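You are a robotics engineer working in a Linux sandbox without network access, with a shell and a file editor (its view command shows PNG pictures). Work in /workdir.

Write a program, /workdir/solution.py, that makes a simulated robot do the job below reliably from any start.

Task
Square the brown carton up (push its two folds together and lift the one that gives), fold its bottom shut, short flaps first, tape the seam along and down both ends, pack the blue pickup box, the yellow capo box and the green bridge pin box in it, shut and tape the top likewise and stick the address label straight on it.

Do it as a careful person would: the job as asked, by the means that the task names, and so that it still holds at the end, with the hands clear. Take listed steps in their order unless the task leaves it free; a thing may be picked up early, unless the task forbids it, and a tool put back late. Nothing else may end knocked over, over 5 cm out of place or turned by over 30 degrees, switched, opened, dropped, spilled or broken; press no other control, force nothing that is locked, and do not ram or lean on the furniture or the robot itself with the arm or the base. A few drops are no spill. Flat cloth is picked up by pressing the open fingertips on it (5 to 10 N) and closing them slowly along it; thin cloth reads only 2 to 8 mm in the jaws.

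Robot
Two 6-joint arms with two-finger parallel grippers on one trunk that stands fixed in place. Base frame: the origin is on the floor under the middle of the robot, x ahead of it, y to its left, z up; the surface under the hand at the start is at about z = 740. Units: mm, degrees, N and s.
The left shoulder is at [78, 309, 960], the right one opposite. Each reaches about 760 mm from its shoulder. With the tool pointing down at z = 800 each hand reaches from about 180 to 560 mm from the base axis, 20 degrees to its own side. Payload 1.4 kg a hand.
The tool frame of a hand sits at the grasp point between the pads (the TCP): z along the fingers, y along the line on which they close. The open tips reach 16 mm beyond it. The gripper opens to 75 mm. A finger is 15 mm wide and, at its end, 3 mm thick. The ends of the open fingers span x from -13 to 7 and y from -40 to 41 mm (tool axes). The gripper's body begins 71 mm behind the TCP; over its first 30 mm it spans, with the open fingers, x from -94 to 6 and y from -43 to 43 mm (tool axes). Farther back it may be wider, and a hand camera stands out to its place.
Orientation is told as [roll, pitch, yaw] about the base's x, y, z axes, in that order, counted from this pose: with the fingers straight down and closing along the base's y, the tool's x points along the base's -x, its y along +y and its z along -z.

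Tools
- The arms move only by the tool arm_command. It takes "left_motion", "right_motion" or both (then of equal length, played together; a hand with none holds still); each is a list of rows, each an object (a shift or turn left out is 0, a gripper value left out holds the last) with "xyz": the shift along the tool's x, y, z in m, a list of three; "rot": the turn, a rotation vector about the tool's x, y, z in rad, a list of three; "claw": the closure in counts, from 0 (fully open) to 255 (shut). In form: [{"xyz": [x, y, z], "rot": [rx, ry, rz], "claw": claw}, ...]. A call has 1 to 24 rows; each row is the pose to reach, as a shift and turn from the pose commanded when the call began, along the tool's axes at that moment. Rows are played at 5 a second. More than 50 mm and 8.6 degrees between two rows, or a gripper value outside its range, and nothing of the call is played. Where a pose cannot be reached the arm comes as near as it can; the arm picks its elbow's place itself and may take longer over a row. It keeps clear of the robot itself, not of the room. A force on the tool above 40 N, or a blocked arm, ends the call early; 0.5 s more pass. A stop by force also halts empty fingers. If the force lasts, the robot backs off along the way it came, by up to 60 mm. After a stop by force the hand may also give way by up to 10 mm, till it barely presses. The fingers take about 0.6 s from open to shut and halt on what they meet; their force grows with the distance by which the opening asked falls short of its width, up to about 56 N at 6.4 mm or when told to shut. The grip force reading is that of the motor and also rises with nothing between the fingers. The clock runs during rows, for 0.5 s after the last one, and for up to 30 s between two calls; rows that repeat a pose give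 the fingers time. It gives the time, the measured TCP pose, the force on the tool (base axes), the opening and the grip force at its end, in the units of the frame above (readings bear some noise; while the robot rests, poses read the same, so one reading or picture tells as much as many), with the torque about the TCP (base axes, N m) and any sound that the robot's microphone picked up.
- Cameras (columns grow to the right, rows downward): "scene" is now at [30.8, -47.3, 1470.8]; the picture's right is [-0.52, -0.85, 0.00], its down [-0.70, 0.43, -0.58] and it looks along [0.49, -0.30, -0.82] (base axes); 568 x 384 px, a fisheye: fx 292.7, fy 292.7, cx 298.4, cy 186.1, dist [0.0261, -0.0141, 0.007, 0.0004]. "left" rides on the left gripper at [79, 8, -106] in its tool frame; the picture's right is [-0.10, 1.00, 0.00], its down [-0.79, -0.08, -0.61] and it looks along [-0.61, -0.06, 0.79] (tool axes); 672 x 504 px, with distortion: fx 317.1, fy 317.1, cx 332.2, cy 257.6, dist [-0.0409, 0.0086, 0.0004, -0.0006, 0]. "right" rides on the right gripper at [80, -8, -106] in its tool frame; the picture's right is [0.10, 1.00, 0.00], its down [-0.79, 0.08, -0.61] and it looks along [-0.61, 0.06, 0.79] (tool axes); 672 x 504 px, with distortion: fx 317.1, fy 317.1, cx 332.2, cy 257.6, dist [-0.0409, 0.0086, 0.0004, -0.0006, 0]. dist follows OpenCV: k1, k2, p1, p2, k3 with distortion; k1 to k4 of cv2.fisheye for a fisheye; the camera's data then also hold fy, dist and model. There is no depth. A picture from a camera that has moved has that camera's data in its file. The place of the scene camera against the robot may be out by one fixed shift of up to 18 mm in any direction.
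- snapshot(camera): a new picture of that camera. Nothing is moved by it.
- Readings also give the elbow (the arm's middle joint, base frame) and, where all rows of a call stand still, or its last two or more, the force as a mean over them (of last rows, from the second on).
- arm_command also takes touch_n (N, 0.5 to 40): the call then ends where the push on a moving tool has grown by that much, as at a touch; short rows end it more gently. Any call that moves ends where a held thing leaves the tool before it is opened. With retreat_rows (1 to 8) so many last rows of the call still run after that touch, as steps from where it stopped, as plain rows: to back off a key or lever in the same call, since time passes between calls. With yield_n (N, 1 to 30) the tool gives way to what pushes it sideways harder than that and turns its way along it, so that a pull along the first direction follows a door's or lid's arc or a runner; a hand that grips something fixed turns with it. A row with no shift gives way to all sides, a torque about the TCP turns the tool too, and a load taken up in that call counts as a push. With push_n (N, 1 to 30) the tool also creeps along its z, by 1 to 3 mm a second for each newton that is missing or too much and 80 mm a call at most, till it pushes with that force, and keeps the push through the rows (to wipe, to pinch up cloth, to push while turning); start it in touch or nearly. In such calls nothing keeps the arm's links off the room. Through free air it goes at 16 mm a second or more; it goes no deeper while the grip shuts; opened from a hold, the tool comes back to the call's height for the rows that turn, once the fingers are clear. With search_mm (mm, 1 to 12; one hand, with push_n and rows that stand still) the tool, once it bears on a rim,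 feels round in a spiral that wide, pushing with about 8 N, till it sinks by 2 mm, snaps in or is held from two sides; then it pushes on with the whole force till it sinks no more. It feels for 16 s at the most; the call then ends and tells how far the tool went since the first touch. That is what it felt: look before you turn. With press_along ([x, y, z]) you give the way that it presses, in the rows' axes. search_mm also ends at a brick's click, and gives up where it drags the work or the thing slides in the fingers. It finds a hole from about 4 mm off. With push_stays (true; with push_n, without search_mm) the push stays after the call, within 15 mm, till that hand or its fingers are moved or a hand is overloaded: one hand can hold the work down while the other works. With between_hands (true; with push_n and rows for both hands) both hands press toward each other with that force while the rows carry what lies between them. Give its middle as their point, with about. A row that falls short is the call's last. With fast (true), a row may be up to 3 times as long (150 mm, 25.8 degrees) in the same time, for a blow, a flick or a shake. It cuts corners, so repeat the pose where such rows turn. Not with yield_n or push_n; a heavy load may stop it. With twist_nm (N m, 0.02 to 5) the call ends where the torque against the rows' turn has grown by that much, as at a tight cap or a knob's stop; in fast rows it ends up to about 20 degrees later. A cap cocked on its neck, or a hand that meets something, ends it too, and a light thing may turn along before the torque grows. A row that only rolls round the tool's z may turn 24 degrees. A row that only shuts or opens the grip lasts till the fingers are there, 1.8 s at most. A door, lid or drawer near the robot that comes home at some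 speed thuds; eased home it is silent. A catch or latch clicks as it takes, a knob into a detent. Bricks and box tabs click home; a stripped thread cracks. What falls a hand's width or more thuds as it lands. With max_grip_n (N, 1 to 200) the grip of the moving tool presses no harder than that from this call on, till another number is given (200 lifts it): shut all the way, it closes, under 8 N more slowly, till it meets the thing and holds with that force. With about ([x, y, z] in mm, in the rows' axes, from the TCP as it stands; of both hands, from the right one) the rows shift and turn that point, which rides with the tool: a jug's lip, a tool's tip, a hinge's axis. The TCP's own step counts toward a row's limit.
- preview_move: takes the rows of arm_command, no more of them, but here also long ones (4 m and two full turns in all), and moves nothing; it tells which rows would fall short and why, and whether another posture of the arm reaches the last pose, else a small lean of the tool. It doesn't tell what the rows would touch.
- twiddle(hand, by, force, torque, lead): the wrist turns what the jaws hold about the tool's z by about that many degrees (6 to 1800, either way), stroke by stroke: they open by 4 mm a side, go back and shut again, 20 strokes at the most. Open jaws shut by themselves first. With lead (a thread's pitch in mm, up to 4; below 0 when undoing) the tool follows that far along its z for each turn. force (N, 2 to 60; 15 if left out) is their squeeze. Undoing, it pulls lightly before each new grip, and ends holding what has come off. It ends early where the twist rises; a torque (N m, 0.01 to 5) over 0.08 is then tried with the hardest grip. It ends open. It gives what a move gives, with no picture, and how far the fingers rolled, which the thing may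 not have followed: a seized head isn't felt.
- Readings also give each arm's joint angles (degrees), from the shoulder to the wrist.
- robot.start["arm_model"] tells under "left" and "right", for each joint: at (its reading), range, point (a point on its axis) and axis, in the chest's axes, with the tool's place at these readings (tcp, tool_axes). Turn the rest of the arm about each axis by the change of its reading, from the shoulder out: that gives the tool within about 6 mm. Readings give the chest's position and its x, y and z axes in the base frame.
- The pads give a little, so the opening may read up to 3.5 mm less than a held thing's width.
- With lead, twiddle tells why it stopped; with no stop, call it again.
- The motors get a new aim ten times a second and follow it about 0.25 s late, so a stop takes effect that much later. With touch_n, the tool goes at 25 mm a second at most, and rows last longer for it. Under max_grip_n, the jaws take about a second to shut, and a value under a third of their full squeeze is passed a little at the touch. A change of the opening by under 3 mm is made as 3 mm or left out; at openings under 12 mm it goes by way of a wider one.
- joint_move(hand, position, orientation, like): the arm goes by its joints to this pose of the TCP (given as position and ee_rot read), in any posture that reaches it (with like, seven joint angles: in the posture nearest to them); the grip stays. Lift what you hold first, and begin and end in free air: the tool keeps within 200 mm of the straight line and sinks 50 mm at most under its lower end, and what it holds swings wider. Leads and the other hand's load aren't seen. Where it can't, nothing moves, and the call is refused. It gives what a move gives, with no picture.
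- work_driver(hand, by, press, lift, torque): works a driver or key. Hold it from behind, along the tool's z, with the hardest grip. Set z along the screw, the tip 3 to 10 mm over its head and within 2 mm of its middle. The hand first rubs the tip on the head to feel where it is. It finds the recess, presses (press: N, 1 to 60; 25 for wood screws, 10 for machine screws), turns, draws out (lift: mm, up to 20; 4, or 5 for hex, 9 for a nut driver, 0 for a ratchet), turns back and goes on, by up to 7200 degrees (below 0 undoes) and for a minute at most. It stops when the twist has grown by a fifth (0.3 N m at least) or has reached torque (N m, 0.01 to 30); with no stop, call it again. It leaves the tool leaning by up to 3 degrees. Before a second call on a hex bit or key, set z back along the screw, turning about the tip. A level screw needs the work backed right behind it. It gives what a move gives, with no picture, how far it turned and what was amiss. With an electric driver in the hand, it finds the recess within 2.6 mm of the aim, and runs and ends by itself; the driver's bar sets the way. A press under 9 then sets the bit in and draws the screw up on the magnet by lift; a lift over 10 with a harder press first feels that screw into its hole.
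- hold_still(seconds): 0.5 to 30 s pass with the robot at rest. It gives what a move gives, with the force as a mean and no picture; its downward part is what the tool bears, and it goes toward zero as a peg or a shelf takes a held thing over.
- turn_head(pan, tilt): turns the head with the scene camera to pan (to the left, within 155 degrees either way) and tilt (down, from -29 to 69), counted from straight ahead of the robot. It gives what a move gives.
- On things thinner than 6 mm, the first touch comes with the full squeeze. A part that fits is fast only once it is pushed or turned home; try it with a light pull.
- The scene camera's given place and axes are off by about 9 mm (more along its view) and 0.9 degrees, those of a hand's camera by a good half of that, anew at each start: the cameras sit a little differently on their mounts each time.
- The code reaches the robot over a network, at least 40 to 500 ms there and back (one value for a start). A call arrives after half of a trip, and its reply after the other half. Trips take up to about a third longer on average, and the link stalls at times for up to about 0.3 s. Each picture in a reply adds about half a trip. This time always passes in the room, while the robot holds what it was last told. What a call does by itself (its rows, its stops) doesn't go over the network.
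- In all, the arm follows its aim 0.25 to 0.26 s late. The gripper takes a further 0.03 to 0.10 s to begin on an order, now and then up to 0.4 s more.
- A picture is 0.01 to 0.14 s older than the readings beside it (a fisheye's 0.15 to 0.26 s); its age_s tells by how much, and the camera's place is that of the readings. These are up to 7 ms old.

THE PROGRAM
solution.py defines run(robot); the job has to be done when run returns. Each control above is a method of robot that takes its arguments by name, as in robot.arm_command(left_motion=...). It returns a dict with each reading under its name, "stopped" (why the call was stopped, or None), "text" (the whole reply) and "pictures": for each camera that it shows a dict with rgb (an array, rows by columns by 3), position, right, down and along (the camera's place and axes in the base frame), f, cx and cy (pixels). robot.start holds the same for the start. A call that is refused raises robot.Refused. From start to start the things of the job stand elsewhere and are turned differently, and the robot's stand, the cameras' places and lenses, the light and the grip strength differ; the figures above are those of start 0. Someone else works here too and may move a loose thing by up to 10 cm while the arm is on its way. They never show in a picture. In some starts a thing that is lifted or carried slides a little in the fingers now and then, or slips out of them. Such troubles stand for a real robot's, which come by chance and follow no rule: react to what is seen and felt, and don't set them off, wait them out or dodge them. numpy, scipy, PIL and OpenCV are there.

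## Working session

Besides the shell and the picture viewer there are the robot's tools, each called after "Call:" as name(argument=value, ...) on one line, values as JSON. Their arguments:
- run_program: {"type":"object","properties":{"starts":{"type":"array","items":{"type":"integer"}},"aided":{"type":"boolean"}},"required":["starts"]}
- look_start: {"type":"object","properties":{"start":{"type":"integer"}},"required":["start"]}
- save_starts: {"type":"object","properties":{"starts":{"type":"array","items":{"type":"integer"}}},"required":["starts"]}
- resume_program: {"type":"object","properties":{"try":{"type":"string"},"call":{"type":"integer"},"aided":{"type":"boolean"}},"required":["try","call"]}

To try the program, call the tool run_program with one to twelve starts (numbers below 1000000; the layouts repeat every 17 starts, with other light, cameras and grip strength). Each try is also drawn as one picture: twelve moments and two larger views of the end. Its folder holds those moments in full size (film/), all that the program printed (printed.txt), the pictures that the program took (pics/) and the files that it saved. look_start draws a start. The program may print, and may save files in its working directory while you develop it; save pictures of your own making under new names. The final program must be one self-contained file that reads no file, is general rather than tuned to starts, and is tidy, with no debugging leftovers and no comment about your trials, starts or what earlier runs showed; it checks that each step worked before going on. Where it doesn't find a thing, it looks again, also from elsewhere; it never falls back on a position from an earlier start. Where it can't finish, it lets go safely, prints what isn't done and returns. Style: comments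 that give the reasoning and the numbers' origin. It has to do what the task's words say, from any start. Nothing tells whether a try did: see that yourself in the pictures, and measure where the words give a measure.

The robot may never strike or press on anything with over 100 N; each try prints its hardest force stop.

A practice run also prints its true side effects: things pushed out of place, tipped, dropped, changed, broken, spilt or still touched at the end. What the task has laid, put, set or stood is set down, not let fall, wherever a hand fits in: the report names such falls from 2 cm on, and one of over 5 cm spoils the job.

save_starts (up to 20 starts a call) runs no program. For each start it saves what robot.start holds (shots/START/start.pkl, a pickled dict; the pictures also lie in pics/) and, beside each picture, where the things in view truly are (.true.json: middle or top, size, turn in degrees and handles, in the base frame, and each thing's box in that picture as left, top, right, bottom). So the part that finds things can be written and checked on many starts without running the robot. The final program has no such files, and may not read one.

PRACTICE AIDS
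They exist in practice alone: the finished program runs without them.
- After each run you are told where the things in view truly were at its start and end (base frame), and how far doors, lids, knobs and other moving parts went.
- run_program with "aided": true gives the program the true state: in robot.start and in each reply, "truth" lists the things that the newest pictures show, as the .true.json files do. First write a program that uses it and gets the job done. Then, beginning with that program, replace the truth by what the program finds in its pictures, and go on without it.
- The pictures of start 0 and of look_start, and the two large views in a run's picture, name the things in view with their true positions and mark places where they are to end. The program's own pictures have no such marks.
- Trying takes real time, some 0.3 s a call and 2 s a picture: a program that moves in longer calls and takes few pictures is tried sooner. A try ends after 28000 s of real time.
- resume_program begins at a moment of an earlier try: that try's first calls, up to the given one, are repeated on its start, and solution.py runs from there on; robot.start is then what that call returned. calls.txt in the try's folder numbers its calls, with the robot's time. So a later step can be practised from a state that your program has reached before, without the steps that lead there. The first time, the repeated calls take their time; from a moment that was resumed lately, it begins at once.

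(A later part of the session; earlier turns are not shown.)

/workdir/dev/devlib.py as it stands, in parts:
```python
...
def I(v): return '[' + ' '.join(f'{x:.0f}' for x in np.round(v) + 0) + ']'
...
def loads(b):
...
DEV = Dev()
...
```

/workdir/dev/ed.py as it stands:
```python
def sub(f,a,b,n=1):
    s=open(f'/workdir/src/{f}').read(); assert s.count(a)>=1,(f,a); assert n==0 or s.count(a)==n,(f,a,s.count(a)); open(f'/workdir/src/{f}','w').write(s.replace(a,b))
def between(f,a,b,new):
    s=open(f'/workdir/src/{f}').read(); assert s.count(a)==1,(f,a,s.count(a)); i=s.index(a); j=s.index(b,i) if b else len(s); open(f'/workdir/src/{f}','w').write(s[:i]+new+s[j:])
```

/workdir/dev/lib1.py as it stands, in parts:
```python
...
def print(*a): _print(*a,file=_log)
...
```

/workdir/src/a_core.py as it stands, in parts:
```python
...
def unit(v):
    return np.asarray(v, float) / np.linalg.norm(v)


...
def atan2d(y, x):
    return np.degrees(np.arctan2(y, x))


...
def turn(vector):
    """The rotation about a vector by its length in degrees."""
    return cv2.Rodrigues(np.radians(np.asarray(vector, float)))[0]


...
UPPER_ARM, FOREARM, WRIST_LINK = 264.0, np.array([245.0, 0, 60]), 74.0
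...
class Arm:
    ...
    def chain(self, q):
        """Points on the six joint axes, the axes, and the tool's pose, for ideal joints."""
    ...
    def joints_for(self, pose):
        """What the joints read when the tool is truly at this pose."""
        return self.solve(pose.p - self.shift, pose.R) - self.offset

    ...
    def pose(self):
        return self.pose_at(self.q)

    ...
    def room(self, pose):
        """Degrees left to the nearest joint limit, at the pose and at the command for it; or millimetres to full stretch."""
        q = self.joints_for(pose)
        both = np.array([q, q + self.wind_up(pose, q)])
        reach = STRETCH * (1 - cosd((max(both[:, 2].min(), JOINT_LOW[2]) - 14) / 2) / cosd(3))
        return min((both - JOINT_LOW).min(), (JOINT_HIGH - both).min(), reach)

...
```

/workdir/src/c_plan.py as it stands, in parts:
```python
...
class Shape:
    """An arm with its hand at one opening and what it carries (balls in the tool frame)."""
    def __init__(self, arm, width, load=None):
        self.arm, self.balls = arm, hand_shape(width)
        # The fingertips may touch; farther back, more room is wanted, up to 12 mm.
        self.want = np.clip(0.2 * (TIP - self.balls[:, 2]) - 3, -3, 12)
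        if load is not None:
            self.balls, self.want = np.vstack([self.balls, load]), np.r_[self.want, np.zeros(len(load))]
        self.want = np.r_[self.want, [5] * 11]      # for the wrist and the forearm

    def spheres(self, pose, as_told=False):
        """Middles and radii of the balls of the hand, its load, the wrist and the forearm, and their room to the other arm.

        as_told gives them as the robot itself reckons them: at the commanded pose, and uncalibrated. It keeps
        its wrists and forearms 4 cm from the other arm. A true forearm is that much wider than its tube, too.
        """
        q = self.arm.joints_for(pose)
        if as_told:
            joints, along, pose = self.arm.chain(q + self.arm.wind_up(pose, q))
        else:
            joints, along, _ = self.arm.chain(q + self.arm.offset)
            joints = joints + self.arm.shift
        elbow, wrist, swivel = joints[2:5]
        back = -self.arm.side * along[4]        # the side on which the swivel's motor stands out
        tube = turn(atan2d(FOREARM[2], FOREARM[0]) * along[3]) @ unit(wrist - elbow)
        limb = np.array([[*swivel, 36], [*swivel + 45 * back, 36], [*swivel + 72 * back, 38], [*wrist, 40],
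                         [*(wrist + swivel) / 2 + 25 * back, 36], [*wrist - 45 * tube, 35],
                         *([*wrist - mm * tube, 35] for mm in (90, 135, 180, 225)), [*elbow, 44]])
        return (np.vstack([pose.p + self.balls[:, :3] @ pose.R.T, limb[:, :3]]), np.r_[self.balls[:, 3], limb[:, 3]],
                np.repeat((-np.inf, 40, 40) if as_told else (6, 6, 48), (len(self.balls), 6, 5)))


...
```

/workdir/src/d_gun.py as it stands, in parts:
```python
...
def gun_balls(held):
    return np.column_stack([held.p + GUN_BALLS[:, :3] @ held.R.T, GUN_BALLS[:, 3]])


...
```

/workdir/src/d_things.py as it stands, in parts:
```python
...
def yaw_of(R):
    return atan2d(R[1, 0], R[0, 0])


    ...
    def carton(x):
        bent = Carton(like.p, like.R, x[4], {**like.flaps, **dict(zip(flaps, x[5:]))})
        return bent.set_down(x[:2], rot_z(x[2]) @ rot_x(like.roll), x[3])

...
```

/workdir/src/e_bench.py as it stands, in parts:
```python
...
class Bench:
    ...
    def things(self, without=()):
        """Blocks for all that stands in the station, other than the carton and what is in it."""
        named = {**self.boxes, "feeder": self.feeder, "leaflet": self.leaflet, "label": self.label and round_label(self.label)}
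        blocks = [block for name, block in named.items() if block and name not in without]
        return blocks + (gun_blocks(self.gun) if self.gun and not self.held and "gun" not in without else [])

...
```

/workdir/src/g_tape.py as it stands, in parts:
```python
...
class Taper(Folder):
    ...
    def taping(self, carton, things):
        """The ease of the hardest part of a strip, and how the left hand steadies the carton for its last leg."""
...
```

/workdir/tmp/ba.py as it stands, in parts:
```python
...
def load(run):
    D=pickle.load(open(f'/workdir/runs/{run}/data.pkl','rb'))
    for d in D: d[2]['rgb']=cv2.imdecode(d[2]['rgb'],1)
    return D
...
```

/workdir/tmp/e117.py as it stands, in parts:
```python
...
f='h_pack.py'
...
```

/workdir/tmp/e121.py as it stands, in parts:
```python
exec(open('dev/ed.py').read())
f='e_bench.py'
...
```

```bash
cd /workdir; cat > tmp/lean.py <<'EOF'
from off import *
import re
rows=[]
for run in sys.argv[1:]:
  for d in sorted(glob.glob(f'/workdir/runs/{run}*/')):
    L=open(d+'log.txt').read().split('\n'); 
    for i,l in enumerate(L):
        m=re.match(r'\s+(\d+) roll \[147 46 2\]',l)
        if not m or any('roll [147 46 2]' in x for x in L[i-3:i]): continue
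        n=int(m[1]); qs=[f for f in sorted(glob.glob(d+'q*.pkl')) if n-8<=int(f[-8:-4])<=n]
        if not qs: continue
        j=loads(pickle.load(open(qs[-1],'rb'))['state'])['job']; A,R=j.left,j.right
        lean=max([int(x) for x in re.findall(r'leant on something, up to (\d+)','\n'.join(L[i-10:i+14]))] or [0])
        br=[x for x in L[:i] if x.startswith('choose brace')][-1][13:]
        jt,al,_=A.chain(A.q+A.offset); jt=jt+A.shift; el,wr,sw=jt[2:5]
        tube=turn(atan2d(FOREARM[2],FOREARM[0])*al[3])@unit(wr-el)
        gb=gun_balls(j.held); P=R.pose.p+gb[:,:3]@R.pose.R.T
        t=np.clip((wr-P)@tube,0,250); dv=P-(wr-t[:,None]*tube); dist=np.linalg.norm(dv,axis=1)-gb[:,3]; k=dist.argmin()
        side=al[3]; up=np.cross(side,tube)
        sh=Shape(A,0); pts,rad,room=sh.spheres(A.goal); gp=R.goal.p+gb[:,:3]@R.goal.R.T
        plan=(cdist(pts[-11:],gp)-gb[:,3]-rad[-11:,None]-room[-11:,None]-5).min()
        rows.append((dist[k],d.split('/')[-2],n,lean,br,'ball',k,'t',round(t[k]),'side',round(dv[k]@side),'up',round(dv[k]@up),'plan',round(plan),'sag',I(wr-(A.chain(A.joints_for(A.goal)+A.offset)[0][3]+A.shift))))
for r in sorted(rows)[:22]: print(round(r[0]),*r[1:])
print(len(rows))
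EOF
dev/py tmp/lean.py 117_ 112_ 107_ 106_ 105_ 104_
```

```text
82 104_start43 849 0 0.28 (85, 66, 75, -40, -45) ball 11 t 175 side -97 up -7 plan -7 sag [0 2 -6]
83 112_start92 381 14 -0.31 (85, 66, 75, -40, -90) ball 11 t 216 side -95 up -23 plan -21 sag [0 2 -6]
84 106_start77 348 0 0.76 (85, 66, 75, -40, -45) ball 11 t 171 side -99 up -3 plan -2 sag [-1 0 -5]
85 107_start66 362 0 0.98 (85, 66, 54, -40, -45) ball 11 t 167 side -93 up 37 plan 1 sag [-1 -2 -4]
86 107_start75 383 0 0.76 (85, 66, 75, -40, -45) ball 11 t 170 side -100 up 14 plan -1 sag [-2 1 -3]
86 112_start82 403 0 1.0 (85, 66, 54, -40, -45) ball 11 t 168 side -95 up 33 plan 0 sag [0 0 -4]
86 106_start48 366 0 1.0 (85, 66, 54, -40, -45) ball 11 t 165 side -93 up 40 plan 0 sag [-2 0 -3]
87 106_start53 366 0 1.0 (85, 66, 54, -40, -90) ball 11 t 188 side -99 up 24 plan 0 sag [-2 -1 0]
87 107_start68 378 0 1.0 (85, 58, 54, -40, -90) ball 11 t 182 side -99 up 23 plan 1 sag [0 -2 -2]
87 105_start60 369 0 0.76 (85, 66, 75, -40, -45) ball 11 t 173 side -101 up -8 plan -1 sag [-1 -1 -5]
87 104_start46 328 0 1.0 (85, 66, 54, -40, -45) ball 11 t 166 side -95 up 38 plan 1 sag [0 -1 0]
87 105_start56 328 0 1.0 (85, 58, 54, -40, -45) ball 11 t 158 side -92 up 44 plan 4 sag [0 -1 -4]
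87 112_start85 364 0 1.0 (85, 58, 54, -40, -90) ball 11 t 178 side -100 up 22 plan 2 sag [-2 -2 -3]
88 104_start36 361 0 1.0 (85, 66, 62, -40, -45) ball 11 t 168 side -99 up 26 plan 3 sag [3 -1 -4]
88 105_start57 332 0 1.0 (85, 66, 54, -40, -90) ball 11 t 190 side -101 up 20 plan -1 sag [0 1 -3]
88 104_start44 421 0 0.95 (85, 58, 62, -40, -90) ball 11 t 187 side -102 up 13 plan -1 sag [1 1 -6]
88 105_start51 367 0 1.0 (85, 58, 54, -40, -90) ball 11 t 183 side -98 up 31 plan 0 sag [-1 -1 -1]
88 104_start43 370 0 0.49 (85, 66, 75, -40, -90) ball 11 t 202 side -101 up -22 plan 2 sag [-1 -1 -4]
88 112_start92 1062 0 1.0 (85, 58, 54, -40, -90) ball 11 t 181 side -91 up 49 plan 0 sag [-1 0 -3]
89 105_start61 338 0 0.9 (85, 66, 62, -40, -90) ball 11 t 193 side -104 up 1 plan 0 sag [1 1 -2]
89 107_start81 371 0 1.0 (85, 58, 54, -40, -45) ball 11 t 159 side -95 up 42 plan 4 sag [0 -1 -6]
89 106_start52 404 0 1.0 (85, 58, 54, -40, -90) ball 11 t 180 side -101 up 24 plan 0 sag [0 0 -3]
90
```

```bash
cd /workdir; cat > tmp/lean2.py <<'EOF'
from off import *
for run,n in [a.split(':') for a in sys.argv[1:]]:
    j=loads(pickle.load(open(f'/workdir/runs/{run}/q{int(n):04d}.pkl','rb'))['state'])['job']; A,R=j.left,j.right
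    a,ra,_=Shape(A,0).spheres(A.pose); sb=Shape(R,22,gun_balls(j.held)); b,rb,_=sb.spheres(R.pose)
    D=cdist(a,b)-ra[:,None]-rb; nb=len(Shape(A,0).balls)
    print(run,n,'qL',I(A.q),'qR',I(R.q))
    for i in np.argsort(D.min(1))[:5]:
        k=D[i].argmin(); print('   ',round(D[i,k]),'left',('limb',i-nb) if i>=nb else I(Shape(A,0).balls[i]),I(a[i]),'right',('gun',k-len(Shape(R,22).balls)) if len(Shape(R,22).balls)<=k<len(sb.balls) else k,I(b[k]))
EOF
ls runs/117_start123/q03[12]* runs/117_start123/q04[45]*; dev/py tmp/lean2.py 117_start123:327 117_start123:450 112_start92:374 2>&1 | tail -30; awk '$1>=316 && $1<=337' runs/117_start123/trace.txt | cut -c1-220
```

```text
runs/117_start123/q0310.pkl
runs/117_start123/q0314.pkl
runs/117_start123/q0327.pkl
runs/117_start123/q0440.pkl
runs/117_start123/q0450.pkl
117_start123 327 qL [30 51 71 18 36 81] qR [73 -5 132 -30 143 -40]
    42 left [84 0 -116 20] [407 -17 1033] right ('gun', np.int64(0)) [339 -71 1009]
    58 left ('limb', np.int64(9)) [312 167 1164] right ('gun', np.int64(11)) [261 75 1142]
    60 left ('limb', np.int64(10)) [269 192 1125] right ('gun', np.int64(11)) [261 75 1142]
    61 left ('limb', np.int64(8)) [345 149 1139] right ('gun', np.int64(11)) [261 75 1142]
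    69 left [7 20 -27 0] [440 -69 931] right ('gun', np.int64(14)) [363 -67 914]
117_start123 450 qL [27 50 86 1 21 83] qR [72 -2 128 -26 145 -38]
    45 left [7 8 4 0] [416 -71 922] right ('gun', np.int64(14)) [364 -72 908]
    46 left [7 3 16 0] [416 -83 922] right ('gun', np.int64(14)) [364 -72 908]
    47 left [7 13 -10 0] [416 -56 922] right ('gun', np.int64(14)) [364 -72 908]
    49 left [7 0 16 0] [418 -84 924] right ('gun', np.int64(14)) [364 -72 908]
    49 left [7 0 16 0] [418 -84 924] right ('gun', np.int64(14)) [364 -72 908]
Traceback (most recent call last):
  File "/workdir/tmp/lean2.py", line 3, in <module>
    j=loads(pickle.load(open(f'/workdir/runs/{run}/q{int(n):04d}.pkl','rb'))['state'])['job']; A,R=j.left,j.right
                        ~~~~^^^^^^^^^^^^^^^^^^^^^^^^^^^^^^^^^^^^^^^^^^^^^^^
FileNotFoundError: [Errno 2] No such file or directory: '/workdir/runs/112_start92/q0374.pkl'
316 l tip [452 -115 955] err [0 -2 1] 0d want [0 0 0] F [0 1 0] read [-2 2 1] w0 lag2 |
317 l tip [452 -115 955] err [0 -2 1] 0d want [0 0 0] F [0 1 0] read [-2 1 0] w0 lag2 |
318 l tip [452 -115 955] err [-1 0 -1] 1d want [0 0 0] F [1 -1 0] read [1 1 0] w0 lag9 |
319 l tip [452 -115 955] err [-1 1 -4] 1d want [0 0 0] F [0 0 0] read [1 0 0] w0 lag6 |
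320 l tip [452 -115 955] err [0 1 -3] 0d want [0 0 0] F [0 0 0] read [-1 -1 -1] w0 lag12 |
321 l tip [452 -115 955] err [-1 -1 1] 0d want [0 0 0] F [0 0 0] read [1 0 -1] w0 lag13 |
322 l tip [452 -115 925] err [-2 0 -6] 1d want [0 0 -14] F [0 0 -12] read [1 0 11] w0 lag93 |
323 r tip [315 21 1053] err [3 -3 18] 4d want [0 0 0] F [-1 0 -2] read [-1 -1 -2] w22 lag4 |
324 r tip [312 27 1053] err [4 -8 16] 5d want [0 0 0] F [0 2 -2] read [-1 -4 -1] w22 lag8 |
325 r tip [309 32 1053] err [6 -13 16] 6d want [0 0 0] F [0 3 -3] read [0 -6 -1] w22 lag12 |
326 r tip [306 37 1053] err [8 -18 16] 7d want [0 0 0] F [-1 3 -3] read [1 -7 -2] w22 lag17 |
328 r tip [306 37 1053] err [8 -18 16] 7d want [0 0 0] F [-1 3 -3] read [0 -5 -2] w22 lag17 |
329 r tip [306 37 1053] err [8 -15 15] 7d want [0 0 0] F [0 3 -4] read [2 -9 -1] w22 lag31 |
330 r tip [306 37 1053] err [4 -9 9] 5d want [0 0 0] F [1 2 -2] read [1 -10 -2] w22 lag43 |
331 r tip [306 37 1053] err [-25 31 -43] 15d want [0 0 0] F [3 -5 7] read [1 1 -4] w22 lag20 |
332 r tip [306 37 1053] err [-14 19 -24] 10d want [0 0 0] F [2 -3 4] read [0 -1 -5] w22 lag37 |
333 r tip [309 31 1054] err [-9 11 -24] 10d want [1 -2 0] F [1 -4 4] read [0 1 -4] w22 lag24 |
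334 r tip [311 28 1054] err [-9 12 -23] 11d want [1 -2 0] F [1 -4 4] read [0 0 -4] w22 lag24 |
335 r tip [313 25 1054] err [-9 11 -24] 10d want [1 -2 0] F [1 -4 4] read [0 0 -5] w22 lag24 |
336 r tip [315 21 1054] err [-9 11 -23] 11d want [1 -2 0] F [1 -5 4] read [1 1 -5] w22 lag24 |
337 r tip [317 17 1054] err [-9 11 -25] 11d want [1 -2 0] F [1 -5 4] read [0 1 -4] w22 lag26 |
```

```bash
cd /workdir; sed -e 's/np.clip((wr-P)@tube,0,250)/np.clip((wr-P)@tube,0,400)/; s/^for r in sorted(rows)\[:22\]: print(round(r\[0\]),\*r\[1:\])/for r in sorted(rows,key=lambda r:-r[8])[:24]: print(round(r[0]),*r[1:15]);\nprint(FOREARM)/' tmp/lean.py > tmp/lean3.py; dev/py tmp/lean3.py 117_ 112_ 107_ 106_ 105_ 104_ 099_ 09[5-8]_ 2>&1 | tail -30; ls runs/117_start123/v03[2-3]* runs/117_start123/film/
```

```text
Traceback (most recent call last):
  File "/workdir/tmp/lean3.py", line 6, in <module>
    L=open(d+'log.txt').read().split('\n');
      ~~~~^^^^^^^^^^^^^
FileNotFoundError: [Errno 2] No such file or directory: '/workdir/runs/096_start9/log.txt'
runs/117_start123/v0327r.jpg

runs/117_start123/film/:
00_0s.png
01_506s.png
02_1087s.png
03_1313s.png
04_1403s.png
05_1502s.png
06_1650s.png
07_1726s.png
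08_1792s.png
09_1919s.png
10_2005s.png
11_2068s.png
```

```bash
cd /workdir; dev/py tmp/lean3.py 117_ 112_ 107_ 106_ 105_ 104_ 2>&1 | tail -30; grep -n "leant" runs/10[4-7]*/log.txt | awk -F: '{print $1}' | uniq -c
```

```text
83 112_start92 381 14 -0.31 (85, 66, 75, -40, -90) ball 11 t 216 side -95 up -23 plan -21
92 117_start123 333 11 1.0 (50, 66, 62, -40, -135) ball 11 t 212 side -105 up 17 plan -10
92 117_start113 344 0 0.93 (50, 66, 62, -40, -90) ball 11 t 208 side -107 up 7 plan 6
95 107_start55 348 8 1.0 (50, 66, 54, -40, -90) ball 11 t 208 side -109 up 20 plan 3
93 117_start118 344 0 1.0 (50, 66, 62, -40, -135) ball 11 t 206 side -108 up 2 plan 6
92 117_start123 456 6 1.0 (95, 66, 75, -40, -135) ball 11 t 206 side -105 up 18 plan 2
88 104_start43 370 0 0.49 (85, 66, 75, -40, -90) ball 11 t 202 side -101 up -22 plan 2
112 107_start55 821 0 1.0 (50, 66, 54, -40, -90) ball 11 t 201 side -103 up 75 plan 3
90 117_start126 380 0 0.93 (95, 66, 75, -40, -135) ball 11 t 200 side -105 up -6 plan 5
112 112_start89 834 0 1.0 (50, 66, 54, -40, -90) ball 11 t 198 side -102 up 76 plan 4
91 112_start95 450 0 0.96 (85, 66, 62, -40, -90) ball 11 t 193 side -106 up 10 plan 3
89 105_start61 338 0 0.9 (85, 66, 62, -40, -90) ball 11 t 193 side -104 up 1 plan 0
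89 105_start58 343 0 0.96 (85, 66, 62, -40, -90) ball 11 t 192 side -104 up 5 plan 2
92 112_start109 363 0 0.96 (85, 66, 62, -40, -90) ball 11 t 191 side -106 up 6 plan 3
88 105_start57 332 0 1.0 (85, 66, 54, -40, -90) ball 11 t 190 side -101 up 20 plan -1
89 107_start78 340 0 0.96 (85, 66, 62, -40, -90) ball 11 t 189 side -104 up 6 plan 1
92 117_start129 331 0 0.94 (85, 66, 62, -40, -135) ball 11 t 188 side -107 up 5 plan 4
87 106_start53 366 0 1.0 (85, 66, 54, -40, -90) ball 11 t 188 side -99 up 24 plan 0
92 104_start38 341 0 0.97 (50, 66, 62, -40, -45) ball 11 t 188 side -102 up 32 plan 5
88 104_start44 421 0 0.95 (85, 58, 62, -40, -90) ball 11 t 187 side -102 up 13 plan -1
94 112_start89 365 0 1.0 (85, 66, 54, -40, -90) ball 11 t 186 side -98 up 47 plan 5
96 117_start117 397 0 1.0 (85, 66, 54, -40, -90) ball 11 t 185 side -107 up 28 plan 8
95 117_start125 330 0 1.0 (85, 66, 54, -40, -90) ball 11 t 185 side -108 up 20 plan 5
98 117_start129 831 0 1.0 (85, 66, 54, -40, -90) ball 11 t 185 side -98 up 56 plan 4
[245.   0.  60.]
90
      6 runs/107_start55/log.txt
      5 runs/107_start78/log.txt
```

View /workdir/runs/117_start123/v0327r.jpg

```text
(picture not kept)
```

```bash
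cd /workdir; cat > tmp/e122.py <<'EOF'
exec(open('dev/ed.py').read())
f='c_plan.py'
sub(f,'''[5] * 11]      # for the wrist and the forearm''','''[5] * 12]      # for the wrist and the forearm''')
sub(f,'''its wrists and forearms 4 cm from the other arm. A true forearm is that much wider than its tube, too.
''','''its wrists and forearms 4 cm from the other arm. A true forearm is that much wider than its tube, too;
        and by the elbow, it stands out by 95 mm on its inner side.
''')
sub(f,'''        limb = np.array([[*swivel, 36],''','''        bulge = (elbow + wrist - 225 * tube) / 2 + 70 * along[3] * np.sign(along[3, 1]) * self.arm.side
        limb = np.array([[*swivel, 36],''')
sub(f,'''[*elbow, 44]])''','''[*elbow, 44], [*bulge, 25]])''')
sub(f,'''np.repeat((-np.inf, 40, 40) if as_told else (6, 6, 48), (len(self.balls), 6, 5)))''','''np.repeat((-np.inf, 40, 40, -np.inf) if as_told else (6, 6, 48, 12), (len(self.balls), 6, 5, 1)))''')
EOF
grep -n "self.side" src/a_core.py | head -3
cat > tmp/brc.py <<'EOF'
from off import *
DEV.f=open('/dev/null','w')
for run in sys.argv[1:]:
  for d in sorted(glob.glob(f'/workdir/runs/{run}*/')):
    for c,(name,st) in sorted(pickle.load(open(d+'states.pkl','rb')).items()):
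        if name.startswith('tape the'):
            j=loads(st)['job']; e,h=j.taping(j.carton,j.things(['gun'])); print(d.split('/')[-2],name[9:],I(j.carton.middle),round(yaw_of(j.carton.R)),round(e,2),h,flush=True)
EOF
export OMP_NUM_THREADS=1 OPENBLAS_NUM_THREADS=1; dev/py tmp/brc.py 117_ 112_ 107_start55 > tmp/b0.txt; python3 tmp/e122.py; dev/py tmp/brc.py 117_ 112_ 107_start55 > tmp/b1.txt; paste tmp/b0.txt <(cut -d' ' -f7- tmp/b1.txt); dev/py - <<'EOF'
from off import *
j=loads(pickle.load(open('/workdir/runs/117_start123/q0327.pkl','rb'))['state'])['job']
print(j.left.side, Shape(j.left,0).spheres(j.left.pose)[0][-3:])
EOF
```

```text
139:        self.name, self.side = name, 1 if name == "right" else -1
140:        self.base = np.array([60.0, -300 * self.side, 960])
152:        R = rot_z(self.side * q[0])
117_start113 bottom [422 -225 867] -59 0.93 (50, 66, 62, -40, -90)	1.0 (85, 66, 54, -40, -90)
117_start113 top [422 -221 793] -58 1.0 (50, 58, 62, -40, -45)	1.0 (50, 58, 62, -40, -45)
117_start117 bottom [421 -221 866] -59 1.0 (85, 66, 54, -40, -90)	1.0 (85, 66, 54, -40, -90)
117_start117 top [422 -218 793] -58 1.0 (50, 58, 62, -40, -45)	1.0 (50, 58, 62, -40, -45)
117_start118 bottom [421 -222 866] -59 1.0 (50, 66, 62, -40, -135)	1.0 (85, 66, 62, -40, -45)
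117_start118 top [419 -221 793] -58 1.0 (50, 66, 62, -40, -45)	1.0 (50, 66, 62, -40, -45)
117_start123 bottom [422 -194 866] -59 1.0 (50, 66, 62, -40, -135)	0.96 (85, 58, 62, -40, -90)
117_start123 bottom [406 -199 866] -65 1.0 (95, 66, 75, -40, -135)	0.43 (95, 66, 62, -40, -135)
117_start123 bottom [429 -197 865] -51 1.0 (50, 58, 54, -40, -45)	1.0 (50, 58, 54, -40, -45)
117_start123 top [423 -191 792] -58 1.0 (85, 66, 54, -40, -90)	1.0 (85, 66, 54, -40, -90)
117_start125 bottom [424 -222 867] -59 1.0 (85, 66, 54, -40, -90)	1.0 (85, 66, 54, -40, -90)
117_start126 bottom [466 -185 867] -59 0.93 (95, 66, 75, -40, -135)	0.93 (95, 66, 75, -40, -135)
117_start126 top [476 -182 793] -56 1.0 (85, 66, 62, -40, -45)	1.0 (85, 66, 62, -40, -45)
117_start126 top [477 -182 793] -56 1.0 (85, 66, 62, -40, -45)	1.0 (85, 66, 62, -40, -45)
117_start129 bottom [487 -180 866] -55 0.94 (85, 66, 62, -40, -135)	0.94 (85, 66, 62, -40, -135)
117_start129 top [470 -183 793] -54 1.0 (85, 66, 54, -40, -90)	1.0 (85, 66, 54, -40, -90)
112_start109 bottom [480 -181 865] -55 1.0 (50, 66, 75, -40, -135)	1.0 (85, 66, 62, -40, -135)
112_start109 top [477 -180 792] -55 1.0 (85, 66, 62, -40, -45)	1.0 (85, 66, 62, -40, -45)
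112_start82 bottom [425 -224 866] -58 1.0 (85, 66, 54, -40, -90)	1.0 (85, 66, 54, -40, -90)
112_start82 bottom [430 -216 866] -50 1.0 (50, 45, 54, -40, -45)	1.0 (50, 45, 54, -40, -45)
112_start82 top [422 -222 793] -58 1.0 (50, 58, 62, -40, -45)	1.0 (50, 58, 62, -40, -45)
112_start84 bottom [427 -222 866] -59 1.0 (50, 66, 62, -40, -135)	1.0 (85, 66, 62, -40, -45)
112_start85 bottom [425 -225 867] -59 1.0 (85, 66, 54, -40, -90)	1.0 (85, 66, 54, -40, -90)
112_start85 top [417 -224 794] -59 1.0 (50, 66, 62, -40, -45)	1.0 (50, 66, 62, -40, -45)
112_start89 bottom [432 -185 867] -58 1.0 (95, 66, 54, -40, -90)	1.0 (95, 66, 54, -40, -90)
112_start89 top [421 -202 792] -58 1.0 (50, 58, 75, -55, 0)	1.0 (50, 58, 75, -55, 0)
112_start92 bottom [468 -177 866] -59 -0.04 (95, 66, 75, -40, -135)	-0.04 (95, 66, 75, -40, -135)
112_start92 bottom [488 -178 867] -49 1.0 (85, 66, 54, -40, -45)	1.0 (85, 66, 54, -40, -45)
112_start92 top [481 -178 793] -54 1.0 (85, 66, 62, -40, -45)	1.0 (85, 66, 62, -40, -45)
112_start95 bottom [482 -182 867] -55 1.0 (85, 66, 62, -40, -135)	1.0 (85, 66, 62, -40, -135)
112_start95 bottom [482 -177 867] -54 1.0 (85, 66, 62, -40, -135)	1.0 (85, 66, 62, -40, -135)
112_start95 top [481 -179 793] -54 1.0 (85, 66, 62, -40, -45)	1.0 (85, 66, 62, -40, -45)
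107_start55 bottom [420 -224 866] -59 1.0 (50, 66, 75, -55, 0)	1.0 (85, 66, 54, -40, -90)
107_start55 top [423 -206 792] -58 1.0 (50, 66, 75, -55, 0)	1.0 (50, 66, 75, -55, 0)
-1 [[ 312.   167.5 1163.6]
 [ 268.8  192.2 1124.5]
 [ 255.6  119.1 1144. ]]
```

```bash
cd /workdir && ls && wc -l src/*.py
```

```text
bak
dev
pics
runs
shots
solution.py
src
src_old
start0
tmp
   374 src/a_core.py
   290 src/b_view.py
   182 src/c_plan.py
   165 src/c_sight.py
   102 src/d_carton.py
    57 src/d_gun.py
   249 src/d_things.py
   298 src/e_bench.py
   466 src/f_carton.py
   383 src/g_tape.py
   309 src/h_pack.py
   186 src/i_run.py
  3061 total
```

```bash
cd /workdir
rm -rf bak/src_118; cp -r src bak/src_118; export OMP_NUM_THREADS=1 OPENBLAS_NUM_THREADS=1; python3 dev/b.py < /dev/null; wc -l solution.py; python3 -c "import ast;ast.parse(open('solution.py').read())"; grep -n '#dev' src/*.py | head -50; cat dev/b.py
```

```text
3228 solution.py
src/a_core.py:5:import pickle  #dev
src/a_core.py:298:            DEV.note('pinned', arm.name, arm.told.p - position, arm.chain(arm.q)[2].p - position)  #dev
src/a_core.py:306:                DEV.note('dry', 'unreachable', [(i, len(path), p.p, arm.joints_for(p).round()) for i, p in enumerate(path) if arm.room(p) < -2][::3])  #dev
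src/a_core.py:333:        DEV.moved(self, rows[0])  #dev
src/a_core.py:373:        DEV.looked(self, camera, picture)  #dev
src/b_view.py:268:    DEV.note('calib', x[:36].round(2).tolist(), 'play', x[36:].reshape(n, 6).std(0).round(2), m, np.median(np.linalg.norm(miss, axis=1)))  #dev
src/c_plan.py:134:            DEV.best = shape, stations, answer  #dev
src/c_plan.py:140:    DEV.chose(what, found, 0)  #dev
src/c_plan.py:179:    DEV.note('route', arm.name, round(best[0], 1), len(best[1]), np.round(ends), [round(obstacles.spare(shape, r)) for r in best[1]] if min(ends) < -6 else '')  #dev
src/c_sight.py:122:    DEV.fitted = outlines, moves[best, n:].reshape(-1, 2), total[best] > 0.2, np.sqrt(np.diag(np.linalg.inv(normal[best])))[:n] * spread  #dev
src/d_things.py:32:        DEV.note('box', name, sides, x, round(share, 2))  #dev
src/d_things.py:99:        DEV.note('carton', round(share, 2), carton.middle, carton.roll)  #dev
src/d_things.py:167:            DEV.note('gun', x, round(share, 2))  #dev
src/d_things.py:182:    DEV.note('      held', x, round(share, 2))  #dev
src/d_things.py:198:    DEV.note('label', x, round(share, 2))  #dev
src/d_things.py:208:    DEV.note('stuck label', x, round(share, 2))  #dev
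src/d_things.py:238:    DEV.note('leaflet', x, round(share, 2))  #dev
src/e_bench.py:148:        DEV.note('seize', what, arm.width, self.body.reply[arm.name + '_grip_force'])  #dev
src/e_bench.py:222:        DEV.surveyed(self, error)  #dev
src/e_bench.py:262:        DEV.watched(self, 'watch')  #dev
src/e_bench.py:271:        DEV.note('recheck', round(share, 2), carton.middle - self.carton.middle)  #dev
src/e_bench.py:276:        DEV.watched(self, 'close')  #dev
src/e_bench.py:297:        DEV.note('dry spot', round(best[0], 2), brief(best[1], False))  #dev
src/f_carton.py:83:                DEV.chose(f'push the {arm.name} fold', found[arm][0], 0)  #dev
src/f_carton.py:107:            DEV.note('   ', steps[-1], 'ahead', round(ahead, 1), *[I(arm.pose.p - arm.goal.p) for arm in body.arms], right.width)  #dev
src/f_carton.py:117:        DEV.note('    landed', *[(arm.pose.p - arm.goal.p - 2 * Z).round(1) for arm in body.arms], right.width)  #dev
src/f_carton.py:125:            DEV.opening(self, push, most)  #dev
src/f_carton.py:134:        DEV.peek(self, 88)  #dev
src/f_carton.py:136:        DEV.peek(self, 137)  #dev
src/f_carton.py:362:            DEV.watched(self, 'push', arm)  #dev
src/f_carton.py:386:            DEV.note('      depth', round(arm.pose.p[2] - on_flap(carton, 90, 0, *how).p[2]))  #dev
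src/f_carton.py:420:        DEV.watched(self, 'astride', arm)  #dev
src/f_carton.py:461:        DEV.watched(self, 'rolled', arm)  #dev
src/g_tape.py:60:        DEV.note('      tape', shown.sum(), taped.sum())  #dev
src/g_tape.py:72:        DEV.watched(self, 'gun')  #dev
src/g_tape.py:108:        DEV.note('dry', 'gun spot', gun_offset(self.gun, min(spots, key=cost)), round(min(map(cost, spots)), 2))  #dev
src/g_tape.py:188:        DEV.in_hand(self, 'taken')  #dev
src/g_tape.py:213:        DEV.note('ways up', len(ways), np.round(sorted(w[0] for w in ways)[:1], 2))  #dev
src/g_tape.py:228:        DEV.in_hand(self, 'back')  #dev
src/g_tape.py:278:        DEV.watched(self, 'shut', arm)  #dev
src/g_tape.py:302:            DEV.rolled(self, steps[-1])  #dev
src/g_tape.py:330:        DEV.in_hand(self, 'upright')  #dev
src/g_tape.py:369:        DEV.note('choose brace', round(found, 2), brace)  #dev
src/g_tape.py:380:        DEV.note('tape', np.round(shares, 2).tolist(), heard, collections.Counter(self.body.heard))  #dev
src/h_pack.py:37:    DEV.note('inside', name, round(area))  #dev
src/h_pack.py:53:        DEV.watched(self, name)  #dev
src/h_pack.py:70:        DEV.note('above', arm.pose.p - arm.goal.p)  #dev
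src/h_pack.py:76:        DEV.note('down', arm.pose.p - arm.goal.p)  #dev
src/h_pack.py:108:        DEV.note('grasps', [(round(g[0], 2), g[1].name, g[2]) for g in sorted(grasps, key=lambda g: g[0])[:2]])  #dev
src/h_pack.py:119:        DEV.note('dry', arm.name, how, put.p)  #dev
# b.py [run call] [< experiment] : build solution.py from src/*.py + dev hooks + the experiment on stdin (default: the whole job)
import sys,pickle,glob,base64
lib=''.join(open(f).read() for f in sorted(glob.glob('/workdir/src/*.py')))+open('/workdir/dev/devlib.py').read()
if len(sys.argv)>2:
    h=pickle.load(open(glob.glob(f'/workdir/runs/{sys.argv[1]}/states.pkl')[0],'rb')); n=int(sys.argv[2])
    lib=lib.replace('RESUME = None',f'RESUME = ({n}, {base64.b64encode(h[n][1])!r})')
exp='' if sys.stdin.isatty() else sys.stdin.read()
open('/workdir/solution.py','w').write(lib+(exp or 'def run(robot): dev_run(robot)\n'))
```

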